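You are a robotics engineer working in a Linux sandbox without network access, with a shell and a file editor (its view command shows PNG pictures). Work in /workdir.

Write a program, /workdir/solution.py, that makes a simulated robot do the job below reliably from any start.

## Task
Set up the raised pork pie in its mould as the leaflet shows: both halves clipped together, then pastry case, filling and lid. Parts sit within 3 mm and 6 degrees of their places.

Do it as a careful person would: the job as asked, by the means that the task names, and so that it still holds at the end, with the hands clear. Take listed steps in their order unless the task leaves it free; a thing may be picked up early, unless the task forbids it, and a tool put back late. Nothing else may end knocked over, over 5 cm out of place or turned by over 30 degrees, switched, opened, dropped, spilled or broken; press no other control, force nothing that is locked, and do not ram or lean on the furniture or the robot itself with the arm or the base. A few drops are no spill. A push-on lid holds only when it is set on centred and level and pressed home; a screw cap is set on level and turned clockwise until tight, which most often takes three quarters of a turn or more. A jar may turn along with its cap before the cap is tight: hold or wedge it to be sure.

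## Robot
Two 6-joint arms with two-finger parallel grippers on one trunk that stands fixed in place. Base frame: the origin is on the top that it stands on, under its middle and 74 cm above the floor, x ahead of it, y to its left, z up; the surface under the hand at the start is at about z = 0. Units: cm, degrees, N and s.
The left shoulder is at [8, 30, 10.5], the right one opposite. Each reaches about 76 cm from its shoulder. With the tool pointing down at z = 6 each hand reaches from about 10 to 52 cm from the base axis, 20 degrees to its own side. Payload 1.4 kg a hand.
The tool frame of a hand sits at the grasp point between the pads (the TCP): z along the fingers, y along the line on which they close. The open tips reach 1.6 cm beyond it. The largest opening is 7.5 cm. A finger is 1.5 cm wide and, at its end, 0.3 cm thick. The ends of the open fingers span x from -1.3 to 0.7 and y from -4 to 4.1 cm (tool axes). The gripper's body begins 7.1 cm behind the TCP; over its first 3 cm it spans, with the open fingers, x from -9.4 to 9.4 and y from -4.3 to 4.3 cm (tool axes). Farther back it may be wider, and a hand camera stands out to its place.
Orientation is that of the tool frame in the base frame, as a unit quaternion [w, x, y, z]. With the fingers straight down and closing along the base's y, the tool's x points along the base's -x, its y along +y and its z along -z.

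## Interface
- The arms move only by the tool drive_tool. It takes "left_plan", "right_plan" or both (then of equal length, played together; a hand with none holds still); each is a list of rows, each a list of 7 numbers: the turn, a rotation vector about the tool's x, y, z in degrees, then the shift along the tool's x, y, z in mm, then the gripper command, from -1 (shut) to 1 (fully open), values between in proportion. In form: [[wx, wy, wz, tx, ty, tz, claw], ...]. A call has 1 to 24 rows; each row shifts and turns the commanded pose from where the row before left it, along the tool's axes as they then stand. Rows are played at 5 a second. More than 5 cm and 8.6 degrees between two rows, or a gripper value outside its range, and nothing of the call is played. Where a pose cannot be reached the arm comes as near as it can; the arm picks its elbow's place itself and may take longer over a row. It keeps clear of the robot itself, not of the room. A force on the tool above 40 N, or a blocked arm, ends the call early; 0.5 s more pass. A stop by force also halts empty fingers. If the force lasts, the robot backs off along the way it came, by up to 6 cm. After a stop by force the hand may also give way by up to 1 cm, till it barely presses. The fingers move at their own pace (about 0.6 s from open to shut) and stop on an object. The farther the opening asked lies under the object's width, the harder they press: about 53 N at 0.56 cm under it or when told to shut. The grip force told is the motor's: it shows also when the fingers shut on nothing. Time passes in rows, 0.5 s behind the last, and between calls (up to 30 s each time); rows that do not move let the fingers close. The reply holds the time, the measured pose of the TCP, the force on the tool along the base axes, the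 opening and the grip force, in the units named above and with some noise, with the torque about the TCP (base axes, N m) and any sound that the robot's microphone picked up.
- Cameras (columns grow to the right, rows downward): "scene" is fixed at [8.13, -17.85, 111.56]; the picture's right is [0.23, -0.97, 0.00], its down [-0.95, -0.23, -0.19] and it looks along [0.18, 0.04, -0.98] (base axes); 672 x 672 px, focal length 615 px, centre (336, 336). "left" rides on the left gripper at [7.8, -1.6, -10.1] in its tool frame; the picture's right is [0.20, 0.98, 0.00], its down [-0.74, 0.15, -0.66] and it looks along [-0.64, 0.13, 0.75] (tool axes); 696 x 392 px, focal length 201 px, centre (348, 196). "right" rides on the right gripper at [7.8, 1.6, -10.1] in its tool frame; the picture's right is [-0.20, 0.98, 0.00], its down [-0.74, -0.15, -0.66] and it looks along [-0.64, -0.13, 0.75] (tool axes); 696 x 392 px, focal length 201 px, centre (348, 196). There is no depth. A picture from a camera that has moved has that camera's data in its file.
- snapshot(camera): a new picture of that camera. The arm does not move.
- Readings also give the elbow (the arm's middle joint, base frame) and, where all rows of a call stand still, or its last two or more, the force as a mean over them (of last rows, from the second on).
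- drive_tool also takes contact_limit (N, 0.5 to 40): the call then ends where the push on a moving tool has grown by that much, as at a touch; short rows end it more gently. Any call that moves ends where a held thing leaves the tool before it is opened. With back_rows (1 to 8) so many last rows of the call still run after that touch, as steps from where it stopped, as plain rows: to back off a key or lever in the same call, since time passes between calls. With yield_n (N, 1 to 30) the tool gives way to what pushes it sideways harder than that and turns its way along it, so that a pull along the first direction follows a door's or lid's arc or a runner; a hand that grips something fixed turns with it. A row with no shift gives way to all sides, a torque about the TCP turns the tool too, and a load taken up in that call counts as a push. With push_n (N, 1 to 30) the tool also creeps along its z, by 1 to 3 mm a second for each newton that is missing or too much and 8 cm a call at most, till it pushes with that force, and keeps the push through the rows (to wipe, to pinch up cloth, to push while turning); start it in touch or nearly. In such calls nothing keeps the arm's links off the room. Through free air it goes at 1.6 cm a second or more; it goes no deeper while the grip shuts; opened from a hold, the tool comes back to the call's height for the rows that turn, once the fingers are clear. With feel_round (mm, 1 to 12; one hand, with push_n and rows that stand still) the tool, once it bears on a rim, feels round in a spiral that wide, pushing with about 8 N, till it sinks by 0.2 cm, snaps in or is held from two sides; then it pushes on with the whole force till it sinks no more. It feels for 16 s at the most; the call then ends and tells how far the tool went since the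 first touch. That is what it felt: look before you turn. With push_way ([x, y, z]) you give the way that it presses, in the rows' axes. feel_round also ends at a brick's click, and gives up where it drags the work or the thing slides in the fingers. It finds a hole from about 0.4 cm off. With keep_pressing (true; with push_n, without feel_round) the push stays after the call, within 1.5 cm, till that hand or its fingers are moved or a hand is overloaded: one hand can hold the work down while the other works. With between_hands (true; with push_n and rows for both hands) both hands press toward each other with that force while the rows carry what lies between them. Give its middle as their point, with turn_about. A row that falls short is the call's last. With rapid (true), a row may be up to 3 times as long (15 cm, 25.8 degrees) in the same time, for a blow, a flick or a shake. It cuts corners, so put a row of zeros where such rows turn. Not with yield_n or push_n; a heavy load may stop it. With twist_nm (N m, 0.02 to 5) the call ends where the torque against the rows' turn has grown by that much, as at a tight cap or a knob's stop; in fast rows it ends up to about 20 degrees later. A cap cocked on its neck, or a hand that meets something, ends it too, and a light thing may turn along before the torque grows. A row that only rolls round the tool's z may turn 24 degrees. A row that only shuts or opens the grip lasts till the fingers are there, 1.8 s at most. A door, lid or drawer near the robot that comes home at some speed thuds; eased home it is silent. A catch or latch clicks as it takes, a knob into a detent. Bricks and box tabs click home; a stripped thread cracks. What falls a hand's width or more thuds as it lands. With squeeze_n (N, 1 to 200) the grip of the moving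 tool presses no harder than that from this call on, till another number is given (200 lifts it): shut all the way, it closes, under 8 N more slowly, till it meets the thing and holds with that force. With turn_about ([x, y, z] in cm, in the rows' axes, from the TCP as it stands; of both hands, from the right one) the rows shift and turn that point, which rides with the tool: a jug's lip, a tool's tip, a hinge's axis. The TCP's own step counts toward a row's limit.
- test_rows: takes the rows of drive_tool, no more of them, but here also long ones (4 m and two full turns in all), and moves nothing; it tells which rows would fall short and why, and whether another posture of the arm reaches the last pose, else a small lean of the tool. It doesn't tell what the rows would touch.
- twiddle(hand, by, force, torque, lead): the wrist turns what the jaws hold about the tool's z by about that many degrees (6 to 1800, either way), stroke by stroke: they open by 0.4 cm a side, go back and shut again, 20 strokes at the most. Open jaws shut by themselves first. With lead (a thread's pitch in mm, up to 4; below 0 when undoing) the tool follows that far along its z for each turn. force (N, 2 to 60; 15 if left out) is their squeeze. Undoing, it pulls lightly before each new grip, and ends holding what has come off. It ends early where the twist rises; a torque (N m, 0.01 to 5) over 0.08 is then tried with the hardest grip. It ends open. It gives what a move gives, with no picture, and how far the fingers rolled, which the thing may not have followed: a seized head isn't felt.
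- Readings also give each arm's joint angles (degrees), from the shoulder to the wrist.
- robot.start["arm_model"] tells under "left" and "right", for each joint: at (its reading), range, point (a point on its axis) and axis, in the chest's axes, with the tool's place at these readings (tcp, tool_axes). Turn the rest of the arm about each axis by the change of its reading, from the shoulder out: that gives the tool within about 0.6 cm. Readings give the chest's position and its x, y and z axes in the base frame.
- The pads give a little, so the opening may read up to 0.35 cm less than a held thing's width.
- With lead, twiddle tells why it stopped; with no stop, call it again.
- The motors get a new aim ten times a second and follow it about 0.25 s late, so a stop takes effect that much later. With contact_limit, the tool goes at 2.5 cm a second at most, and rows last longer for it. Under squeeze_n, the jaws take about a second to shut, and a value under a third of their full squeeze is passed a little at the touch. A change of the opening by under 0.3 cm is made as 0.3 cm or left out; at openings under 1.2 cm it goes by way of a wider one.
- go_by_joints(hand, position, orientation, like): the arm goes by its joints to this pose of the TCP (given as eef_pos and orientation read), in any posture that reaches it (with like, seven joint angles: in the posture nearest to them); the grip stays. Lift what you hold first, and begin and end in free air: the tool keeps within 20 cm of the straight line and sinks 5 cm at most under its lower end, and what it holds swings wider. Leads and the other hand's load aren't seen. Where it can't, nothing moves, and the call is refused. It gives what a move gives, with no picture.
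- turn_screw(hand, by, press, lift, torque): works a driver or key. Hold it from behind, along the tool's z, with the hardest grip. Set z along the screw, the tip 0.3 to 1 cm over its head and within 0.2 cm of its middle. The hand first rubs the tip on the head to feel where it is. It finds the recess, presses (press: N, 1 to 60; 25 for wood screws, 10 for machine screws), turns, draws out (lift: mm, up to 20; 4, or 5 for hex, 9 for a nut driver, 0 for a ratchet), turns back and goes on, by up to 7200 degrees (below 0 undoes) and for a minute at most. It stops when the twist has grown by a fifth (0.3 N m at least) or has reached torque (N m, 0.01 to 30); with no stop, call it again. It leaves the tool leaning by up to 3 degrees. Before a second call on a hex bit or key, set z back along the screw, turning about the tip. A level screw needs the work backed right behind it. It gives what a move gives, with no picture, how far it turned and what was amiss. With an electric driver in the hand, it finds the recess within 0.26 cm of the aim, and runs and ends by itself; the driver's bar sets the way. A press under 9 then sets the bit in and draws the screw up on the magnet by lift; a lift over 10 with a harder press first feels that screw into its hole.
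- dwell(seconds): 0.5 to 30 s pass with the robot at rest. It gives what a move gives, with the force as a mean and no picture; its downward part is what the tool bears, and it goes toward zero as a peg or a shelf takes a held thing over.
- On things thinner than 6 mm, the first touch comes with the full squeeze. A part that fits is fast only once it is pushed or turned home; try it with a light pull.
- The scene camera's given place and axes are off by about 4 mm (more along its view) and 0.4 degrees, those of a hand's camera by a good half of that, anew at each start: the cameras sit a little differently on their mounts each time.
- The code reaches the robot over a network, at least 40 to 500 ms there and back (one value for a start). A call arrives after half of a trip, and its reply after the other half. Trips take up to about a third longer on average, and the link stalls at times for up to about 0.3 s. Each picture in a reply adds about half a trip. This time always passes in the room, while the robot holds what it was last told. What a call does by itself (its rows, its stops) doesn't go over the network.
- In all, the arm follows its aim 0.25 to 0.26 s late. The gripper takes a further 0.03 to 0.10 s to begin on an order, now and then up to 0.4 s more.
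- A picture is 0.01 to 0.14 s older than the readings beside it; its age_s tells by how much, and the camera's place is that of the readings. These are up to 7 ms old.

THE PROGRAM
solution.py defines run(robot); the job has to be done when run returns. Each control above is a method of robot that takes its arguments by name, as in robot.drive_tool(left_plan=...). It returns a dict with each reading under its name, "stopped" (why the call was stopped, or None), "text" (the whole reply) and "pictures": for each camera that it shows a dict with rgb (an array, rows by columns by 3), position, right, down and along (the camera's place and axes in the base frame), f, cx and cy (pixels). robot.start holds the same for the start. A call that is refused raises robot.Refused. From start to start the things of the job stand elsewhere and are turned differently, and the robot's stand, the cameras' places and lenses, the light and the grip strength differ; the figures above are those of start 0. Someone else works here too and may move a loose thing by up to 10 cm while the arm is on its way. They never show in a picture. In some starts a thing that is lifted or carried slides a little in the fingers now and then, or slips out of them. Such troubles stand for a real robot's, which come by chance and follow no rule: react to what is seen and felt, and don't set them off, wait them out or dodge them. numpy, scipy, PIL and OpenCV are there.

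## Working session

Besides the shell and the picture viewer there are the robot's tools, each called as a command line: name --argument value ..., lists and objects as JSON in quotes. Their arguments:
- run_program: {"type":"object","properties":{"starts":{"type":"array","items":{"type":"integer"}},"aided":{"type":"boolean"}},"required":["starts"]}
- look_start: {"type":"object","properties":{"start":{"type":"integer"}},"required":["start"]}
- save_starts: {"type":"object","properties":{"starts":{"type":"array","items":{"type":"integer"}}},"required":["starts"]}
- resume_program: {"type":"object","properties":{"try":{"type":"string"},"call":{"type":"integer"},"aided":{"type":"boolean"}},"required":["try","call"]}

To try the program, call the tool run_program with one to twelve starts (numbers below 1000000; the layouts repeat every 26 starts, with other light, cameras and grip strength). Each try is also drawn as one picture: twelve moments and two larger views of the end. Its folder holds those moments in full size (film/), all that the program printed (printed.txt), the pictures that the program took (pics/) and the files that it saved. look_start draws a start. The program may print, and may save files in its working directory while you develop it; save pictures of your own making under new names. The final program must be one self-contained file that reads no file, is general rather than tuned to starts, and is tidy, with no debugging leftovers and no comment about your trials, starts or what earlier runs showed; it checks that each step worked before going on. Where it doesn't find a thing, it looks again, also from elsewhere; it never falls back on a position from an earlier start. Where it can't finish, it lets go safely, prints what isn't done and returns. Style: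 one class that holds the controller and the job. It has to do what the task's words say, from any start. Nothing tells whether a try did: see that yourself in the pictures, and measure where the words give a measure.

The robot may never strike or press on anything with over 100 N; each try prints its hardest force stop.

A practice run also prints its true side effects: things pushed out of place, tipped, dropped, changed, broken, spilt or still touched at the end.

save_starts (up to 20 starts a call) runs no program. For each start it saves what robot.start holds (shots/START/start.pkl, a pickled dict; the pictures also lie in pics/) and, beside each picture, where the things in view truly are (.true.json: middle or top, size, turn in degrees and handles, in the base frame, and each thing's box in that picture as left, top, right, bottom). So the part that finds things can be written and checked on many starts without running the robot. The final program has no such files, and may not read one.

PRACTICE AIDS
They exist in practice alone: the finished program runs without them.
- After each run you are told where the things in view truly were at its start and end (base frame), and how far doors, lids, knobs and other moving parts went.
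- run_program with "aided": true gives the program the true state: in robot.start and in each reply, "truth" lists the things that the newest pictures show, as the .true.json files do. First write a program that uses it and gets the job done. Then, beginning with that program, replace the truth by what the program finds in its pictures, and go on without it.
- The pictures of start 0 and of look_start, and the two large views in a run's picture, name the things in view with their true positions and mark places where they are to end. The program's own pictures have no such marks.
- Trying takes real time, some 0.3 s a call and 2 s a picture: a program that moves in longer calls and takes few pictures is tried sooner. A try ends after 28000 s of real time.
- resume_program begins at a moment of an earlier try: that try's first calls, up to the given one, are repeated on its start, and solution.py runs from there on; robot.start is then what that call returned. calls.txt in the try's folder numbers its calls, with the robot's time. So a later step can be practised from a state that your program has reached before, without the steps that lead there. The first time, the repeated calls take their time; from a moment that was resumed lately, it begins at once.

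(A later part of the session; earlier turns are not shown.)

```bash
cd /workdir && cat src/e_move.py src/f_plan.py
```

```text
    # ------------------------------------------------------------ moving

    @staticmethod
    def rows_through(hand, aims):
        poses = [tool_at(hand.arm, aim) for aim in [hand.aim, *aims]]
        steps = [inv(before) @ after for before, after in zip(poses, poses[1:])]
        claw = 2 * hand.opening / WIDEST - 1
        return [[*rotvec(step).tolist(), *(10 * step[:3, 3]).tolist(), claw] for step in steps]

    def play(self, hand, aims, **options):
        """Drives a hand through joint aims, a row for each."""
        aims = np.clip(aims, JOINT_LOW + 1, JOINT_HIGH - 1)
        for first in range(0, len(aims), 24):
            rows = self.rows_through(hand, aims[first:first + 24])
            try:
                reply = self.robot.drive_tool(**{hand.side + '_plan': rows}, **options)
            except self.robot.Refused as refusal:
                raise Setback(f'a move was refused: {refusal}') from None
            hand.aim = aims[min(first + 24, len(aims)) - 1]
            for each in self.hands:
                self.take_readings(each, reply)
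            stop = reply['stopped'] or ''
            if stop or 'short by' in reply['text'] or np.abs(hand.read - hand.aim).max() > 10:
                hand.aim = hand.read - hand.sag
            if hand.part and ('left the tool' in stop or hand.width < 0.5 * hand.grip.width):
                lost = self.leave_hand(hand)
                lost.pose = None
                raise Setback(f'the {lost.kind.name} has slipped out')
            if 'left the tool' in stop:
                self.play(hand, aims[norm(aims - hand.aim).argmin():], **options)
                return
            if stop:
                raise Setback(f'a move was stopped: {stop}')

    def restate_aim(self, hand):
        """Gives a hand its aim outright: rows only add to the aim, and so would any error in it."""
        pose = tool_at(hand.arm, hand.aim)
        orientation = np.roll(Rotation.from_matrix(pose[:3, :3]).as_quat(), 1)
        with contextlib.suppress(self.robot.Refused):
            self.take_readings(hand, self.robot.go_by_joints(
                hand=hand.side, position=pose[:3, 3].tolist(), orientation=orientation.tolist(),
                like=hand.posture))

    @staticmethod
    def leave_hand(hand):
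        """Notes that the held part has left the fingers here, and gives it."""
        part, hand.part = hand.part, None
        part.pose = part.left_at = hand.pose @ hand.hold
        part.fell = None
        return part

    def arrive(self, hand, aims, target, way, free):
        """Plays aims that bring joints to a target; in free air, notes how far off they stop."""
        steps, last = [], hand.aim
        for aim in aims + [aims[-1], aims[-1], aims[-1] - 0.5 * way * FRICTION]:
            distance, angle = apart(tool_at(hand.arm, last), tool_at(hand.arm, aim))
            steps += list(np.linspace(last, aim, 2 + int(max(distance / 4.4, angle / 7.6)))[1:])
            last = aim
        self.play(hand, steps)
        if free:
            in_range = (aims[-1] > JOINT_LOW + 1) & (aims[-1] < JOINT_HIGH - 1)
            sag = hand.sag + 0.7 * (in_range & (np.abs(way) > 0.95)) * (hand.read - target)
            hand.sag = np.clip(sag, hand.usual_sag - 0.7, hand.usual_sag + 0.7)

    def glide(self, hand, *goals, pace=2.5, free=True, offset=None):
        """Moves the tool through poses at about `pace` cm a row, leading each joint's friction.

        On the way, the offset of the hand's readings goes over into the one that is given.
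        """
        targets, leads, start, descent = [], [], hand.pose, (hand.pose - goals[-1])[2, 3]
        for goal in goals:
            turn = joints_for(hand.arm, goal) - joints_for(hand.arm, start)
            distance, angle = apart(start, goal)
            shares = eased(max(distance, max(angle, *np.abs(turn)) / 1.9), pace,
                           1.15 if pace < 1.5 else 1.6)
            way = np.tanh(turn / 0.4)
            targets += [joints_for(hand.arm, pose)
                        for pose in poses_between(hand.arm, start, goal, shares)]
            leads += [way * FRICTION] * len(shares)
            start = goal
        offset = hand.offset if offset is None else offset
        targets = targets - np.linspace(hand.offset, offset, len(targets))
        self.arrive(hand, list(targets - hand.sag + leads), targets[-1], way, free)
        self.locate(hand, tool_at(hand.arm, hand.read + offset))
        if descent > 0.5 and (hand.pose - goals[-1])[2, 3] > 1.6:
            hand.sag = hand.usual_sag
            raise Setback('something is in the way')

    def move_to(self, hand, goal, pace):
        """Glides to a near pose, leaning the tool if that is out of reach."""
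        self.glide(hand, within_reach(hand.arm, goal, margin=0), pace=pace)

    @staticmethod
    def key_points(hand, pose):
        """Where it matters with the tool at this pose: the held part's foot, or the fingertips."""
        if not hand.part:
            return apply(pose, [(1.5, 0, 1), (-2.5, 0, 1), (0, 2, 1), (0, -2, 1), (0, 0, -5)])
        long, wide, _ = hand.part.kind.mesh.size / 2
        points = [(long, 0, 0), (-long, 0, 0), (0, wide, 0), (0, -wide, 0), (0, 0, 6)]
        return apply(pose @ hand.hold, hand.part.kind.mesh.middle * (1, 1, 0) + points)

    def misses(self, hand, pose, goal, tolerance):
        """Errors of the key points, in tolerances; these are given as (level, height)."""
        errors = self.key_points(hand, goal) - self.key_points(hand, pose)
        return errors * np.outer((1, 1, 1, 1, 0.3), 1 / np.array(tolerance)[[0, 0, 1]])

    def joint_effects(self, hand, pose, tolerance=(1, 1)):
        """What a degree of each joint does to the key points, in tolerances."""
        turned = [tool_at(hand.arm, joints_for(hand.arm, pose) + 0.1 * one) for one in np.eye(6)]
        return 10 * np.stack([self.misses(hand, pose, tool, tolerance) for tool in turned], axis=-1)

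    def best_turn(self, hand, goal, tolerance, choices):
        """The turn of the first choice of joints that comes close to the goal, else of the last."""
        misses = self.misses(hand, hand.pose, goal, tolerance).ravel()
        effects = self.joint_effects(hand, hand.pose, tolerance).reshape(-1, 6)
        for joints in map(list, choices):
            turn = np.zeros(6)
            turn[joints] = np.linalg.lstsq(effects[:, joints], misses, rcond=None)[0]
            if norm((misses - effects @ turn).reshape(-1, 3)).max() < 0.6:
                break
        return turn

    def nudge(self, hand, turn, away=UP, free=True, run_up=RUN_UP):
        """Turns some joints a little. Each comes in from the side that lies `away` from harm.

        With no such side, they turn straight from where they are.
        """
        clearing = -turn if away is None else away @ self.joint_effects(hand, hand.pose)[:4].mean(0)
        way = np.where(clearing > 0.03, -1, 1) * (np.abs(turn) > 0.08)
        back = np.minimum(turn * way, 0) - RUN_UP - FRICTION
        start = np.where((way != 0) & (turn * way < run_up), hand.read + way * back - hand.sag,
                         hand.aim)
        end = start + way * (np.maximum(way * (hand.read + turn - hand.sag - start), 0) + FRICTION)
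        aims = [*np.linspace(hand.aim, start, 3)[1:],
                *np.linspace(start, end, 3 + int(np.abs(end - start).max() / 0.6))]
        self.arrive(hand, aims, hand.read + turn, way, free)

    def settle(self, hand, goal, tolerance, away=UP):
        """Brings the tool to a near pose by the readings, with as few joints as will do."""
        choices = sorted((joints for size in range(1, 7)
                          for joints in itertools.combinations(range(6), size)),
                         key=lambda joints: sum((3, 2, 2.5, 1, 1, 0.5)[i] for i in joints))
        for _ in range(3):
            if norm(self.misses(hand, hand.pose, goal, tolerance)).max() < 1:
                return
            self.nudge(hand, self.best_turn(hand, goal, tolerance, choices), away)

    def short_of(self, hand, goal, step, joints):
        """The pose from which these joints alone shift the key points by `step` to the goal."""
        turn = np.zeros(6)
        effects = self.joint_effects(hand, goal)[:4].mean(0)
        turn[joints] = np.linalg.lstsq(effects[:, joints], step, rcond=0.1)[0]
        return tool_at(hand.arm, joints_for(hand.arm, goal) - turn)

    def dip(self, hand, depth, run_up=RUN_UP):
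        """Lowers the tool by the shoulder alone, which keeps it from straying sideways."""
        turn = self.best_turn(hand, shift(z=-depth) @ hand.pose, (1, 0.02), [SHOULDER])
        self.nudge(hand, turn, free=depth < 0, run_up=run_up)

    def feel_down(self, hand, goal, presses):
        """Dips past a goal, farther each time while the load stays high; gives how high that is."""
        for press in presses:
            self.dip(hand, self.height_over(hand, goal) + press)
            if self.height_over(hand, goal) < 0.2:
                break
        return self.height_over(hand, goal)

    def set_fingers(self, hand, opening, rows=2, **options):
        hand.opening = min(opening, WIDEST)
        self.play(hand, [hand.aim] * rows, **options)

    # ------------------------------------------------------------ keeping clear

    def obstacles(self, hand, leave_out=()):
        """Points on everything that this hand has to keep clear of."""
        clouds = [apply(part.pose, part.kind.points) for part in self.standing(leave_out)]
        clouds += [apply(self.board, BOARD_POINTS), POLE_POINTS]
        other = self.other(hand)
        *links, tool = links_at(other.arm, other.read + other.offset)
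        clouds += [apply(link, LINK_POINTS) for link in links[:2]] + [other.arm.foot + FOOT_POINTS]
        clouds.append(apply(tool @ shift(x=-1, z=-26), LINK_POINTS * (1.8, 1, 1)))
        return np.vstack(clouds)

    def clearance(self, hand, tool, opening, obstacles):
        """The least gap between the hand and the obstacles, the top and the leaflet behind."""
        low, high = hand_boxes(opening)
        corners = apply(tool, np.vstack([np.where(pick, low, high)
                                         for pick in itertools.product((0, 1), repeat=3)]))
        along, behind, height = apply(inv(self.board), corners).T
        to_leaflet = (17.2 + 0.36 * height - behind)[np.abs(along) < 28].min(initial=3)
        elbow = links_at(hand.arm, joints_for(hand.arm, tool))[1][:3, 3]
        return min(box_gap(low, high, apply(inv(tool), obstacles)), to_leaflet,
                   (height - self.ground(corners)).min(), norm(elbow[:2]) - 9)

    def spares_itself(self, hand, tool, margin):
        """Whether the hand stays off its own arm and foot. Near cases are put to the robot."""
        arm, away = hand.arm, unit((tool[:3, 3] - hand.arm.foot) * (1, 1, 0))
        tool = frame(-margin * away) @ tool
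        if not -1.4 < self_gap(arm, tool) < 2.2:
            return self_gap(arm, tool) > 0
        outside = within_reach(arm, frame(12 * away + 3 * UP) @ tool)
        way = poses_between(arm, hand.pose, outside, (0.33, 0.66, 1))
        aims = [joints_for(arm, pose) - hand.offset - hand.sag
                for pose in [*way, self.backed_off(tool, 2.5), tool]]
        rows = self.rows_through(hand, np.clip(aims, JOINT_LOW + 1, JOINT_HIGH - 1))
        try:
            return 'short' not in self.robot.test_rows(**{hand.side + '_plan': rows})['text']
        except self.robot.Refused:
            return False

    def load_clearance(self, mesh, pose, obstacles):
        """The least gap between a carried part and the obstacles or the top."""
        corners = apply(pose, mesh.corners)
        low, high = mesh.corners.min(0, keepdims=True), mesh.corners.max(0, keepdims=True)
        return min(box_gap(low, high, apply(inv(pose), obstacles)),
                   (corners[:, 2] - self.ground(corners)).min())

    def travel(self, hand, goal):
        """Goes to a pose over the lowest way that is clear."""
        obstacles, arm, opening = self.obstacles(hand), hand.arm, max(hand.width, hand.opening)

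        def raised(pose, height, radius=None):
            pose = shift(z=max(0, height - pose[2, 3])) @ pose
            if radius:
                pose[:2, 3] = arm.foot[:2] + radius * unit((pose[:3, 3] - arm.foot)[:2])
            return clear_of_itself(arm, pose)

        def room_along(way):
            least = math.inf
            for start, end in zip(way, way[1:]):
                shares = np.linspace(0, 1, 3 + int(np.dot(apart(start, end), (0.5, 0.12))))
                for pose in poses_between(arm, start, end, shares):
                    least = min(least, 1.3 + 0.2 * slack(arm, pose), 0.05 + self_gap(arm, pose) / 2,
                                self.clearance(hand, pose, opening, obstacles))
                    if hand.part:
                        load = pose @ hand.hold
                        least = min(least, self.load_clearance(hand.mesh, load, obstacles))
                    if least < 0.3:
                        return least
            return least

        floor, best, most = min(hand.pose[2, 3], goal[2, 3], 25) if hand.part else 12.5, None, 0.3
        for height, radius in itertools.product(np.arange(floor, 26, 1.5), (None, 27)):
            way = [raised(hand.pose, height), raised(goal, height)]
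            if radius:
                way[1:1] = raised(hand.pose, height, radius), raised(goal, height, radius)
            room = room_along(way)
            if room > most:
                best, most = [hand.pose, *way, goal], room
            if room > 1.2:
                break
        if best is None:
            raise Setback('there is no clear way')
        stops = [end for start, end in zip(best, best[1:]) if sum(apart(start, end)) > 0.1]
        if stops:
            self.sweep(hand, stops)

    def sweep(self, hand, stops):
        self.glide(hand, *stops, pace=2 if hand.part else 3.5,
                   offset=self.expected_offset(hand, stops[-1]))
        self.restate_aim(hand)
        hand.usual_sag = hand.sag

    @staticmethod
    def expected_offset(hand, goal):
        """How the readings will be off at a far pose, by how they were off in like postures."""
        if not hand.sightings:
            return hand.offset
        read = joints_for(hand.arm, goal) - hand.offset
        reads, offsets, errors = map(np.array, zip(*hand.sightings))
        weights = (8 + norm((reads - read) * (1, 1, 1, 0.5, 0.5, 0.3))) ** -4
        pose = tool_at(hand.arm, read + np.average(offsets, 0, weights))
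        shifted = tool_at(hand.arm, read)[:3, 3] + np.average(errors, 0, weights)
        pose[:3, 3] = (pose[:3, 3] + shifted) / 2
        return joints_for(hand.arm, pose) - read

    @staticmethod
    def beside_foot(hand, bearing):
        """A pose high over the top, swung outward from straight ahead by the bearing."""
        turn = (0, 0, bearing * np.sign(hand.arm.foot[1]))
        return frame(hand.arm.foot, turn) @ shift(x=27, z=6) @ POINTING_DOWN

    def choose_berth(self, hand, view):
        """Finds where a parked arm hides least of the top from the scene camera."""
        spots = apply(self.board, [(x, y, 2) for x in range(-36, 37, 3) for y in range(-21, 22, 3)])

        def merit(bearing):
            covers = self.arm_covers(hand, joints_for(hand.arm, self.beside_foot(hand, bearing)))
            return in_sight(view, spots, covers).sum() - 0.01 * bearing

        hand.berth = self.beside_foot(hand, max(BERTHS, key=merit))

    def park(self, hand):
        if apart(hand.pose, hand.berth)[0] > 5:
            self.travel(hand, hand.berth)

    # ------------------------------------------------------------ planning

    def placed(self, sort):
        return [part for part in self.parts if part.kind is sort and part.placed]

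    def unlocked(self, *sorts):
        """The placed parts of these kinds, but for halves that are held by both clips."""
        return [part for sort in sorts for part in self.placed(sort)
                if sort is not HALF or len(self.placed(CLIP)) < 2]

    def middle_of(self, poses):
        """The mean place and heading of things that lie in line with the base, at its foot."""
        poses = [inv(self.base.pose) @ pose for pose in poses]
        turn = np.mean([(heading(pose) + 90) % 180 - 90 for pose in poses])
        return self.base.pose @ frame(np.mean(poses, axis=0)[:3, 3] * (1, 1, 0), (0, 0, turn))

    def seats(self, part):
        """The poses at which a part goes in, given how the parts before it stand."""
        sort = part.kind
        guides = self.placed(HALF) if sort in (CLIP, CASE) else [self.base] + (
            self.placed(HALF) * 2 if sort is HALF else self.placed(CASE))
        middle = self.middle_of([guide.pose for guide in guides or [self.base]])
        seats = [middle @ spin(z=turn) @ PLACES[sort.name] for turn in (0, 180)]
        rivals = [other for other in self.standing([part])
                  if other.kind is sort and self.is_at_mould(other)]
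        return [seat for seat in seats if all(apart(seat, other.pose)[1] > 90 for other in rivals)]

    def place_near(self, sort, pose):
        """The leaflet's place for a thing that is near it."""
        return min((self.base.pose @ spin(z=turn) @ PLACES[sort.name] for turn in (0, 180)),
                   key=lambda place: apart(place, pose)[1])

    def misfit(self, part):
        """How far a part's middle is from its place, and how far it is turned."""
        middle = frame(part.kind.mesh.middle)
        return apart(self.place_near(part.kind, part.pose) @ middle, part.pose @ middle)

    @staticmethod
    def strain(hand, poses, margin):
        """A cost for working near the joints' limits; infinite within the margin of one."""
        least = math.inf
        for pose in poses:
            least = min(least, slack(hand.arm, pose))
            if least < margin:
                return math.inf
        return 25 / (least + 1)

    def seat_strain(self, hand, sort, hold, seat, margin=5):
        heights = (sort.mouth + 0.8, sort.drop)
        return self.strain(hand, (shift(z=up) @ seat @ inv(hold) for up in heights), margin)

    @staticmethod
    def way_out(tool):
        """The steepest way up along the faces of the fingers."""
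        return unit(UP - tool[2, 1] * tool[:3, 1])

    def backed_off(self, tool, distance):
        return frame(distance * self.way_out(tool)) @ tool

    @staticmethod
    def drawn_back(tool):
        """A tool that lies on its side, drawn level off what it has held."""
        return frame(-4 * unit(tool[:3, 2] * (1, 1, 0))) @ tool

    def takes(self, pose, grips, margin=5, rolls=(0, -7, 7, -14, 14)):
        """The reachable ways to take hold of a part at this pose, the best first."""
        takes = []
        for hand, grip in itertools.product(self.hands, grips):
            for roll in rolls:
                on_part = grip.pose @ frame((0, 0, 1), (roll, 0, 0)) @ shift(z=-1)
                tool = pose @ on_part
                if tool[2, 2] > -0.4:
                    break
                cost = self.strain(hand, (tool, self.backed_off(tool, 2.5)), margin)
                if cost < math.inf:
                    tries = sum(grip is one for one in self.tried_grips)
                    cost += grip.cost + (roll / 3) ** 2 + tries ** 2
                    takes.append(Record(hand=hand, grip=grip, on_part=on_part, cost=cost,
                                        seat=None, truing=False))
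                    break
        return sorted(takes, key=lambda take: take.cost)

    def has_room(self, hand, tool, opening, obstacles, gap=0.3):
        return all(self.clearance(hand, self.backed_off(tool, up), opening, obstacles) > gap
                   for up in (0, 2.5)) and self.spares_itself(hand, tool, 2 * gap)

    def ways_to_seat(self, part, pose, margin=5, **choice):
        """The takes from which the part can go straight to a seat, the best first.

        The nearer seat is preferred: what is not carried across the mould cannot fall into it.
        """
        sort, seats, ways = part.kind, self.seats(part), []
        for take in self.takes(pose, sort.grips, margin, **choice):
            for seat in seats:
                cost = (take.cost + 0.5 * apart(pose, seat)[0]
                        + self.seat_strain(take.hand, sort, inv(take.grip.pose), seat, margin))
                if cost < math.inf:
                    ways.append(Record(**{**vars(take), 'cost': cost, 'seat': seat}))
        return sorted(ways, key=lambda way: way.cost)

    def free_spots(self, part, obstacles):
        """Places on the board where the part can stand for a while, roomy and near ones first."""
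        spots = apply(self.board, [(x, y, BOARD_TOP) for x in range(-24, 25, 3)
                                   for y in range(-12, 13, 3)])
        upright = obstacles[(obstacles[:, 2] > BOARD_TOP + 0.2) & (obstacles[:, 2] < 12), :2]
        room = np.array([norm(upright - spot[:2]).min() for spot in spots])
        order = np.argsort(0.15 * norm(spots - part.pose[:3, 3]) - np.minimum(room, 10))
        return [spots[i] for i in order if room[i] > part.kind.mesh.size[1] / 2 + 1.5]

    def stopovers(self, part, hand, grip, hold):
        """Poses to stand a held part at, each with the pose to let it go at."""
        sort, obstacles = part.kind, self.obstacles(hand, [part])
        upright = obstacles[obstacles[:, 2] > BOARD_TOP + 0.2]
        low, high = sort.mesh.corners.min(0, keepdims=True), sort.mesh.corners.max(0, keepdims=True)
        by_its_ends = grip.rest is None and abs(hold[1, 2]) > 0.8
        lean = -math.copysign(sort.topple, hold[2, 1]) if by_its_ends else 0
        extra, gap = (0.7, 0.1) if by_its_ends else (2, 0.4 if grip.rest is None else 0.1)
        stance = (np.eye(4) if grip.rest is None else grip.rest) @ frame(-sort.mesh.middle)
        for spot, yaw in itertools.product(self.free_spots(part, obstacles), range(0, 360, 20)):
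            rest = set_on(sort.mesh, frame(spot, (0, 0, yaw)) @ stance, spot[2])
            release = set_on(sort.mesh, rest @ spin(x=lean), spot[2] + 0.2 * by_its_ends)
            tool = release @ inv(hold)
            leaving = shift(z=2) @ (self.drawn_back(tool) if by_its_ends else tool)
            if (self.strain(hand, (tool, shift(z=2) @ tool), 7) < math.inf
                    and slack(hand.arm, leaving) > 2
                    and self.on_level_ground(sort, rest, 0.8 if sort is HALF else 1.8)
                    and box_gap(low, high, apply(inv(rest), upright)) > 1.5
                    and self.has_room(hand, tool, grip.width + extra, obstacles, gap)):
                yield rest, release

    def on_level_ground(self, sort, pose, margin):
        spokes = sort.mesh.corners - sort.mesh.middle
        points = sort.mesh.corners + margin * unit(spokes * (1, 1, 0))
        return np.ptp(self.ground(apply(pose, points))) == 0

    def is_roomy(self, take, pose, obstacles, gap=0.3):
        return self.has_room(take.hand, pose @ take.on_part, take.grip.opening,
                             obstacles[take.hand.side], gap)

    def straight_way(self, part, pose, obstacles, **choice):
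        """The best take from which a part at this pose can go straight to a seat, or None."""
        sort = part.kind
        for way in self.ways_to_seat(part, pose, **choice):
            tool = shift(z=sort.drop) @ way.seat @ way.grip.pose
            gap = self.clearance(way.hand, tool, way.grip.width + 0.8, obstacles[way.hand.side])
            if (gap > 0.05 and self.is_roomy(way, pose, obstacles)
                    and self.spares_itself(way.hand, tool, 0.5)):
                return way
        return None

    def good_stopover(self, part, hand, grip, hold):
        """A pose to let the held part go at, from which it can be taken to its seat; or None."""
        obstacles = {each.side: self.obstacles(each, [part]) for each in self.hands}
        for rest, release in self.stopovers(part, hand, grip, hold):
            if (self.straight_way(part, rest, obstacles, margin=8, rolls=(0,)) if grip.rest is None
                    else any(self.is_roomy(take, rest, obstacles, 0.1)
                             for take in self.takes(rest, part.kind.lying_grips, 12, (0,)))):
                return release
        return None

    def tell_ends_apart(self, part):
        """Takes a lying part to have fallen away from where it stood, or else off the board."""
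        centre = apply(part.pose, part.kind.centre)
        if part.fell is None and part.left_at is not None:
            part.fell = unit(centre - apply(part.left_at, part.kind.mesh.middle * (1, 1, 0)))
        elif part.fell is None:
            place = apply(inv(self.board), centre)[:2]
            axis = np.argmax(np.abs(place) - (28, 14))
            part.fell = self.board[:3, axis] * np.sign(place[axis])
        poses = [part.pose @ twin @ flip for twin in part.kind.twins for flip in part.kind.flips]
        part.pose = max(poses, key=lambda pose: pose[:3, 2] @ part.fell + 2 * pose[2, 1])
        part.fell = part.pose[:3, 2]

    def stands_plainly(self, part):
        """Whether it is sure how a part stands. The filling's outline tells little of its tilt."""
        return part.kind is not FILLING or (is_flat(part.pose)
                                            and self.on_level_ground(FILLING, part.pose, 0.8))

    def can_be_trued(self, part):
        """Whether fingers can push a part home. A half that is perched or offset is lifted anew."""
        if not self.is_down(part):
            return False
        along, _, up = (inv(self.place_near(part.kind, part.pose)) @ part.pose)[:3, 3]
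        return part.kind is not HALF or bool(self.placed(CLIP)) or (abs(along) < 0.3 and up < 0.2)

    def truing_take(self, part, obstacles):
        """The take at a part's place whose fingers best push it there as they shut; or None.

        Two halves are pinched together by their flanges, so that neither shoves the other.
        """
        paired = part.kind is HALF and all(self.is_down(half) for half in self.parts[:2])
        grips = FLANGE_GRIPS if paired else part.kind.grips
        place = self.place_near(part.kind, part.pose)
        error = apply(part.pose - place, part.kind.centre)

        def cost(take):
            askew = norm(np.cross(error, (place @ take.on_part)[:3, 1]))
            return take.cost + 30 * askew + 0.15 * apart(take.hand.pose, place)[0]

        for take in sorted(self.takes(place, grips, rolls=(0,)), key=cost):
            if self.is_roomy(take, place, obstacles, 0.1):
                take.truing = True
                return take
        return None

    def choose_take(self, part):
        """How to take a part: for its seat if that can be, else for a stopover; or None."""
        sort = part.kind
        obstacles = {hand.side: self.obstacles(hand, [part]) for hand in self.hands}
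        if self.can_be_trued(part):
            return self.truing_take(part, obstacles)
        if tilt(part.pose) > 55:
            self.tell_ends_apart(part)
            grips = sort.lying_grips + sort.turning_grips
        else:
            way = self.stands_plainly(part) and self.straight_way(part, part.pose, obstacles)
            if way:
                return way
            grips = sort.grips + sort.spare_grips
        for margin, gap in ((5, 0.2), (2, 0.05)):
            for take in self.takes(part.pose, grips, margin):
                if self.is_roomy(take, part.pose, obstacles, gap) and self.good_stopover(
                        part, take.hand, take.grip, inv(take.grip.pose)) is not None:
                    return take
        return None

    def lookout(self, part, take):
        """The hand to look at a part with, and its pose: over the take, if there is one."""
        if take:
            hand, pose = take.hand, self.backed_off(part.pose @ take.on_part, 6)
        else:
            centre = apply(part.pose, part.kind.centre)
            hand = min(self.hands, key=lambda hand: norm(centre - hand.arm.foot))
            x, y, _ = centre - hand.arm.foot
            pose = (frame(hand.arm.foot, (0, 0, math.degrees(math.atan2(y, x))))
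                    @ shift(x=np.clip(math.hypot(x, y), 20, 52), z=2) @ POINTING_DOWN)
        return hand, clear_of_itself(hand.arm, pose)
```

```bash
cd /workdir && cat src/g_job.py
```

```text
    # ------------------------------------------------------------ handling

    def approach(self, part):
        """Brings a hand over a part, and gives the take; or finds the part in place after all."""
        take = self.choose_take(part)
        for looks in range(4):
            (hand, hover), before = self.lookout(part, take), part.pose
            self.park(self.other(hand))
            hand.opening = WIDEST
            self.travel(hand, hover)
            self.inspect(hand, part)
            if self.is_seated(part):
                return None
            if looks < 2 or np.dot(apart(before, part.pose), (1, 0.1)) > 1:
                take = self.choose_take(part)
            if not take and self.is_down(part):
                part.placed = True
                return None
            if not take:
                self.give_up_on(part, 'cannot be reached', before)
            gap, angle = apart(hover, self.lookout(part, take)[1])
            if take.hand is hand and gap < 3.5 and angle < 35:
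                hand.opening = take.grip.opening
                self.tried_grips.append(take.grip)
                return take
        raise Setback(f'the {part.kind.name} keeps moving')

    def pick(self, part, take):
        """Takes a part and lifts it. The fingers go down only when they will pass it."""
        hand, grip = take.hand, take.grip

        def goal(height=0):
            return within_reach(hand.arm, self.backed_off(part.pose @ take.on_part, height), 0)

        self.glide(hand, goal(3), pace=1.2)
        self.watch_part(hand, part)
        self.line_up(hand, lambda: goal(3), (max(0.15, (grip.opening - grip.width) / 7), 0.6),
                     part=part)
        self.glide(hand, goal(), pace=1.2)
        self.watch_part(hand, part)
        self.settle(hand, part.pose @ take.on_part, (0.2, 0.2))
        self.look(hand, self.on_its_own(part))
        if apart(hand.pose, part.pose @ take.on_part)[0] > 0.9:
            raise Setback('the hand cannot be lined up')
        self.close_on(hand, part, grip)
        self.move_to(hand, self.backed_off(hand.pose, 3), pace=0.8)
        self.look(hand)

    def close_on(self, hand, part, grip):
        """Shuts the fingers, which centre the part between them, and checks their width."""
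        sort = part.kind
        off = inv(hand.pose) @ part.pose @ grip.pose
        self.set_fingers(hand, 0, rows=8, squeeze_n=sort.squeeze)
        if not 0.68 * grip.width < hand.width < grip.width + 0.45:
            raise Setback(f'the fingers missed the {sort.name}')
        hand.part, hand.grip, hand.mesh, hand.support = part, grip, sort.mesh, 0
        hand.sunk = hand.bumped = part.put_in = False
        hand.hold = hand.grasp = (frame(off[:3, 3] * (1, 0, 1), rotvec(off) * (0, 1, 0))
                                  @ inv(grip.pose))

    def let_go(self, hand, extra=1.2):
        """Opens the fingers a little round the part; higher up, if a rim is in their way."""
        self.leave_hand(hand)
        opening = min(max(hand.width, hand.grip.width) + extra, WIDEST)
        self.set_fingers(hand, opening, rows=3)
        for _ in range(3):
            if hand.width < opening - 0.35:
                self.set_fingers(hand, hand.width - 0.4, rows=3)
                self.dip(hand, -0.6)
                self.set_fingers(hand, opening, rows=3)

    def line_up(self, hand, goal, tolerance, away=UP, part=None):
        """Steers the tool to the pose that `goal` gives, watching the part or else the mould.

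        If the joints will not come to rest just there, it settles for less and less.
        """
        for leniency in (1, 1, 1, 1, 1, 1.5, 2, 2.5, 3, 4):
            if norm(self.misses(hand, hand.pose, goal(), tolerance)).max() < leniency:
                return
            if norm(self.misses(hand, hand.pose, goal(), (0.5, 0.5))).max() > 1:
                self.glide(hand, goal(), pace=0.8)
            else:
                self.settle(hand, goal(), tolerance, away)
            if part:
                self.watch_part(hand, part)
            else:
                self.watch_mould(hand)
        raise Setback('the hand cannot be lined up')

    def height_over(self, hand, goal):
        """How far the held part's foot is above where it would be with the tool at the goal."""
        return (self.key_points(hand, hand.pose) - self.key_points(hand, goal))[:4, 2].mean()

    def put_aside(self, hand):
        """Stands the held part on the board, to be taken in another way, or else puts it back."""
        part = hand.part
        release = self.good_stopover(part, hand, hand.grip, hand.hold)
        if release is None:
            release = part.pose
        self.travel(hand, within_reach(hand.arm, shift(z=2.5) @ release @ inv(hand.hold)))
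        self.look(hand)
        self.move_to(hand, shift(z=0.7) @ release @ inv(hand.hold), pace=0.6)
        self.look(hand)
        points = apply(hand.pose @ hand.hold, part.kind.points)
        by_its_ends = abs(hand.pose[2, 1]) > 0.6
        gap = 0.15 if by_its_ends else 0.3 if part.kind is FILLING else -0.05
        self.dip(hand, (points[:, 2] - self.ground(points)).min() - gap)
        if by_its_ends:
            self.let_go(hand, 0.7)
            self.move_to(hand, self.drawn_back(hand.pose), pace=0.4)
        else:
            self.let_go(hand)
        landing = levelled(part.pose, 0) if tilt(part.pose) < 45 else part.pose
        part.pose = self.at_rest(part.kind, landing)
        self.glide(hand, within_reach(hand.arm, shift(z=3.5) @ hand.pose), pace=1)

    def slide_in(self, hand, tool):
        """Feels for the plate beside a half's place, then swings the half in by the wrist."""
        outward = (tool() @ hand.hold)[:3, 1]
        for gap in (0.8, 1.4):
            self.line_up(hand, lambda: self.short_of(hand, tool(z=0.6), -gap * outward, WRIST),
                         (0.25, 0.15), outward + UP)
            floor = self.feel_down(hand, tool(), (0.25, 0.45))
            self.dip(hand, -0.2)
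            if floor < 0.3:  # any higher, it has met the boss
                break
            self.watch_mould(hand)
        for press in (0.05, 0.15, 0.25):
            goal = tool(y=-press - 0.1 * len(self.placed(HALF)), z=floor + 0.2)
            self.nudge(hand, self.best_turn(hand, goal, (0.1, 0.5), [WRIST]), outward, free=False)
            self.watch_mould(hand)
            on_seat = inv(tool() @ hand.hold) @ hand.pose @ hand.hold
            flanges = apply(on_seat, [(6, 0, 0), (-6, 0, 0)])
            if flanges[:, 1].max() < 0.13 and abs(flanges[:, 0].mean()) < 0.2:
                break
        self.dip(hand, max(0.15, self.height_over(hand, tool(z=floor)) + 0.1), run_up=0)

    def lower_in(self, hand, tool):
        """Finds the mouth of the held part's place with a short dip, then takes it down."""
        sort = hand.part.kind
        out, probe = 0.25 * (sort is CLIP), sort.mouth - 0.6
        for x, y in ((0, 0), (0, 0), (0, 0.1), (0, -0.1), (0.12, 0), (-0.12, 0)):
            self.line_up(hand, lambda: self.short_of(hand, tool(out + x, y, sort.mouth), -0.6 * UP,
                                                     SHOULDER), (sort.leeway, 0.2))
            self.feel_down(hand, tool(z=probe), (0, 0.3))
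            hand.bumped = True
            self.watch_mould(hand)
            if self.height_over(hand, tool(z=probe)) < 0.3:
                break
            self.dip(hand, -0.7)
            self.watch_mould(hand)
        else:
            raise Setback(f'the {sort.name} does not go in')
        hand.sunk, drop = True, self.drop_of(hand)
        for height in np.linspace(probe, drop, 1 + max(1, round((probe - drop) / 1.8)))[1:]:
            self.glide(hand, tool(out, 0, height), pace=0.4, free=False)
            self.watch_mould(hand)
            if self.height_over(hand, tool(z=height)) > 0.5:
                raise Setback(f'the {sort.name} sticks on its way down')

    @staticmethod
    def drop_of(hand):
        """How high over its place the held part is trimmed: the fingers stay out of any rim."""
        sort = hand.part.kind
        if sort not in (CASE, FILLING):
            return sort.drop
        return sort.mouth + 0.4 - apply(inv(hand.hold), FINGERTIPS)[:, 2].min()

    def held_place(self, hand, x=0.0, z=0.0):
        """The tool's pose with the held part so far from the leaflet's place for it."""
        place = self.place_near(hand.part.kind, hand.pose @ hand.hold)
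        return place @ shift(x, 0, z) @ inv(hand.hold)

    def trim(self, hand):
        """Steers a part that is all but down by the wrist alone, which shoves nothing far.

        A clip is pushed a little too far inward, so that the flanges stop it.
        """
        for _ in range(5):
            goal = self.held_place(hand, -0.08 * (hand.part.kind is CLIP), self.drop_of(hand))
            if self.height_over(hand, goal) < -0.2:
                self.dip(hand, self.height_over(hand, goal))
            elif norm(self.misses(hand, hand.pose, goal, (0.11, 9))).max() > 1:
                turn = self.best_turn(hand, goal, (0.1, 1), [WRIST])
                self.nudge(hand, turn, away=None, free=False, run_up=0)
            else:
                return
            self.watch_mould(hand)

    def seat(self, hand, planned):
        """Carries the held part to its place."""
        part, sort = hand.part, hand.part.kind

        def tool(x=0.0, y=0.0, z=0.0):
            seat = min(self.seats(part), key=lambda seat: apart(seat, planned)[1])
            return seat @ shift(x, y, z) @ inv(hand.hold)

        def above():
            pose = tool(y=1.1, z=6.4) if sort is HALF else tool(z=sort.mouth + 1.5)
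            return within_reach(hand.arm, pose)

        self.travel(hand, above())
        self.watch_mould(hand, anew=True)
        if self.base.support < SURE:
            self.survey()
            self.travel(hand, above())
            self.watch_mould(hand, anew=True)
        self.line_up(hand, above, (0.4, 0.5) if sort is HALF else (1, 1))
        if sort is HALF:
            self.slide_in(hand, tool)
        else:
            self.lower_in(hand, tool)

    def true_up(self, part, take):
        """Shuts the fingers just where a part belongs, which pushes it there from close by."""
        hand = take.hand

        def goal():
            return self.place_near(part.kind, part.pose) @ take.on_part

        for height in (3, 0):
            self.move_to(hand, self.backed_off(goal(), height), pace=1)
            self.watch_mould(hand)
        self.line_up(hand, goal, (0.1, 0.25))
        self.close_on(hand, part, take.grip)
        hand.sunk = True
        self.watch_mould(hand)

    def centre_filling(self, hand, part, view):
        """Pinches the case along the way that it or the filling is off; gives the last picture.

        A pinch that is askew may turn them both. They are then pinched squarely and turned back.
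        """
        for limit in (0.19, 0.21, 0.23, 0.25, 0.27, 0.3):
            if not self.is_near_place(part, (0.7, 20)):
                break
            for case in self.placed(CASE):
                self.measure_again(view, case)
            poses = [inv(self.base.pose) @ one.pose for one in [part, *self.placed(CASE)]]
            x, y = max((pose[:2, 3] for pose in poses), key=norm)
            yaws = [(heading(pose) + 90) % 180 - 90 for pose in poses]
            if np.abs(yaws).max() > 4 and abs(np.mean(yaws)) > 1.5:
                self.pinch_rim(hand, yaws[-1:], twist=-np.mean(yaws))
            elif math.hypot(x, y) > limit:
                turn = np.clip((90 - math.degrees(math.atan2(x, y))) % 180 - 90, -33, 33)
                self.pinch_rim(hand, (turn, -turn))
            else:
                break
            view = self.draw_off(hand, part)
        return view

    def pinch_rim(self, hand, turns, twist=0):
        """Shuts the fingers on the case's rim, askew by the first of the turns that is in reach.

        This centres the case between them, and its soft wall centres the filling. Before the
        fingers open, the wrist turns both by the twist.
        """
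        def goal(turn, height=1.9):
            place = self.place_near(FILLING, hand.pose @ inv(hand.grip.pose))
            return place @ frame(height * UP, turn * UP) @ hand.grip.pose

        obstacles = self.obstacles(hand, self.placed(CASE))
        turn = next((turn for turn in turns if slack(hand.arm, goal(turn)) > 4
                     and self.has_room(hand, goal(turn), WIDEST, obstacles, 0.1)), 0)
        self.set_fingers(hand, WIDEST, rows=3)
        for height, tolerance in ((3.2, (0.18, 0.5)), (1.9, (0.13, 0.13))):
            self.glide(hand, goal(turn, height), pace=0.8)
            self.watch_mould(hand)
            self.line_up(hand, lambda: goal(turn, height), tolerance)
        for _ in range(2):
            self.set_fingers(hand, 0, rows=8, squeeze_n=4)
            on_the_halves = hand.width > 6.3 + abs(turn) / 50
            if twist and not on_the_halves:
                turned = turned_about(hand.pose, self.base.pose[:3, 3], twist * UP)
                self.nudge(hand, self.best_turn(hand, turned, (0.1, 0.5), [WRIST]), away=None,
                           free=False, run_up=0)
            self.set_fingers(hand, WIDEST, rows=3)
            if not on_the_halves:
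                return
            self.dip(hand, -0.25)

    def draw_off(self, hand, part):
        """Lifts the empty hand off a part, and looks at it."""
        self.move_to(hand, self.backed_off(hand.pose, 4), pace=1)
        return self.inspect(hand, part)

    def leave_in_place(self, hand):
        """Lets go of a part that is in its place, and checks it and the parts before it."""
        part, sort = hand.part, hand.part.kind
        if sort is not HALF:
            self.trim(hand)
        if sort in (CLIP, LID):
            self.dip(hand, max(0.1, self.height_over(hand, self.held_place(hand)) + 0.05), run_up=0)
        self.let_go(hand)
        if sort is LID:  # its soft chimney may have sat nearer to one finger; both now centre it
            self.dip(hand, -0.2)
            for opening in (hand.grip.width + 0.05, hand.opening):
                self.set_fingers(hand, opening, rows=5)
        part.pose, part.put_in = levelled(part.pose, self.place_near(sort, part.pose)[2, 3]), True
        view = self.draw_off(hand, part)
        if sort is FILLING:
            view = self.centre_filling(hand, part, view)
        for other in self.unlocked(HALF, CLIP):
            self.check_unmoved(view, other)
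        if not self.is_seated(part):
            print('The {} is {:.1f} cm and {:.0f} degrees off its place.'.format(
                sort.name, *self.misfit(part)))
            part.doubts += 1

    def measure_again(self, view, part):
        """Updates the pose of a placed part, if enough of it shows; gives whether it did."""
        self.focus(view, [part])
        found = self.seated_fit(view, part)
        if found.support > 0.35 and found.shown > 0.3:
            part.pose = found.pose
        return part.pose is found.pose

    def check_unmoved(self, view, part):
        """Has a placed part looked at again if it seems to have been pushed away."""
        limits = (0.35 + 0.1 * part.doubts, 6)
        if self.measure_again(view, part) and not self.is_near_place(part, limits):
            part.placed, part.doubts = False, part.doubts + 1

    def is_seated(self, part):
        """Counts a part as placed if it is near enough; each correction makes it more lenient."""
        leniency = 1 + 0.25 * max(0, part.doubts - 1)
        if self.is_near_place(part, leniency * np.array(part.kind.tolerance)):
            part.placed, self.tried_grips = True, []
        return part.placed

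    # ------------------------------------------------------------ the steps

    def get_bearings(self):
        """Finds the board roughly, to move the arms clear of it, and then again in full view."""
        view = self.scene_view(anew=True)
        for hand in self.hands:
            self.choose_berth(hand, view)
            self.park(hand)
        self.scene_view(anew=True)

    def survey(self):
        for hand in self.hands:
            self.park(hand)
        self.take_stock(self.scene_view())

    def hunches(self, part):
        """Where to look first for a part that is missing after it left the hand."""
        if part.left_at is None:
            return []
        poses = self.seats(part) if part.put_in or part.kind in FOODS else []
        fallen = self.at_rest(part.kind, levelled(part.left_at, 0))
        poses.insert(len(poses) if self.is_over_base(fallen, 6) else 0, fallen)
        return [pose for pose in poses if not self.is_mirage(part.kind, pose)]

    def hunt(self, part):
        """Looks for a missing part with the arms elsewhere: from above, and from the hands.

        A hand is rolled a quarter turn, so that its wide picture takes in the arm's own foot.
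        """
        for hand, bearing in itertools.product(self.hands, (50, 0, -50)):
            self.park(self.other(hand))
            self.travel(hand, self.beside_foot(hand, bearing) @ spin(z=90))
            self.take_stock(self.scene_view())
            if part.pose is None:
                found = self.search(self.look(hand), part, hand.pose[:3, 3], 25)
                part.pose = found.pose if found and found.rating >= 0.4 else None
            if part.pose is not None:
                return
        self.mirages.clear()
        if part is not self.base and part.put_in:
            print(f'The {part.kind.name} was let go in its place, and shows nowhere else.')
            part.pose, part.placed, part.doubts = self.seats(part)[0], True, 2
        raise Setback(f'the {part.kind.name} is not in sight')

    def to_do(self):
        return [part for part in self.parts if not part.placed]

    def next_part(self):
        """The first part that is not in place, or its twin while that one gives trouble."""
        twins = [part for part in self.to_do() if part.kind is self.to_do()[0].kind]
        return min(twins, key=lambda part: part.tries // 4)

    def empty_hands(self):
        for hand in self.hands:
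            if hand.part:
                self.put_aside(hand)

    def step(self):
        """Takes the next part to its place, or to where it can be taken there from."""
        self.empty_hands()
        self.survey()
        if not self.to_do():
            return
        part = self.next_part()
        if self.base.pose is None:
            self.hunt(self.base)
        if part.pose is None:
            part.pose = next(iter(self.hunches(part)), None)
        if part.pose is None:
            self.hunt(part)
        take = self.approach(part)
        if take and take.truing:
            self.true_up(part, take)
            self.leave_in_place(take.hand)
        elif take:
            self.pick(part, take)
            if take.seat is not None:
                self.fit_in(take)

    def fit_in(self, take):
        """Seats the held part. A mishap may shift halves that are not yet held by both clips."""
        try:
            self.seat(take.hand, take.seat)
        except Setback:
            if self.is_over_base(take.hand.pose, 10):
                for half in self.unlocked(HALF):
                    half.placed = False
            raise
        self.leave_in_place(take.hand)

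    def back_off(self):
        """Lifts the hands clear after a setback."""
        for hand in self.hands:
            if not hand.part and hand.opening == 0:
                self.set_fingers(hand, hand.width + 1.2)
            if hand.pose[2, 3] < 14:
                way = UP if abs(hand.pose[2, 1]) > 0.6 else self.way_out(hand.pose)
                self.move_to(hand, frame((6 if hand.part else 4) * way) @ hand.pose, pace=0.8)
            hand.sunk = False

    def set_down(self):
        """Lowers what is still held straight down, as far as there is room, and lets it go."""
        for hand in self.hands:
            if hand.part:
                obstacles, goal = self.obstacles(hand), hand.pose
                while min(self.load_clearance(hand.mesh, goal @ hand.hold, obstacles),
                          self.clearance(hand, goal, hand.width + 1.2, obstacles)) > 0.4:
                    goal = shift(z=-0.2) @ goal
                self.move_to(hand, goal, pace=0.8)
                self.let_go(hand)
        self.back_off()

    def attempt(self, action):
        """Does something; after a setback or any other error, backs off and gives False."""
        try:
            action()
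            return True
        except Exception as setback:
            print(f'Setback: {setback}.')
            if action != self.back_off:
                self.attempt(self.back_off)
            return False

    def insist(self, action):
        return any(self.attempt(action) for _ in range(3))

    def run(self):
        self.insist(self.get_bearings)
        while self.board is not None and self.to_do() and self.next_part().tries < 20:
            self.next_part().tries += 1
            self.attempt(self.step)
            if not self.to_do():
                self.insist(self.survey)
        if self.board is not None and self.to_do():
            if not self.insist(self.empty_hands):
                self.insist(self.set_down)
            self.insist(self.survey)
        left = ', '.join(part.kind.name for part in self.to_do())
        print(f'Not in place: {left}.' if left else 'The pie is set up.')


def run(robot):
    PieMaker(robot).run()
```

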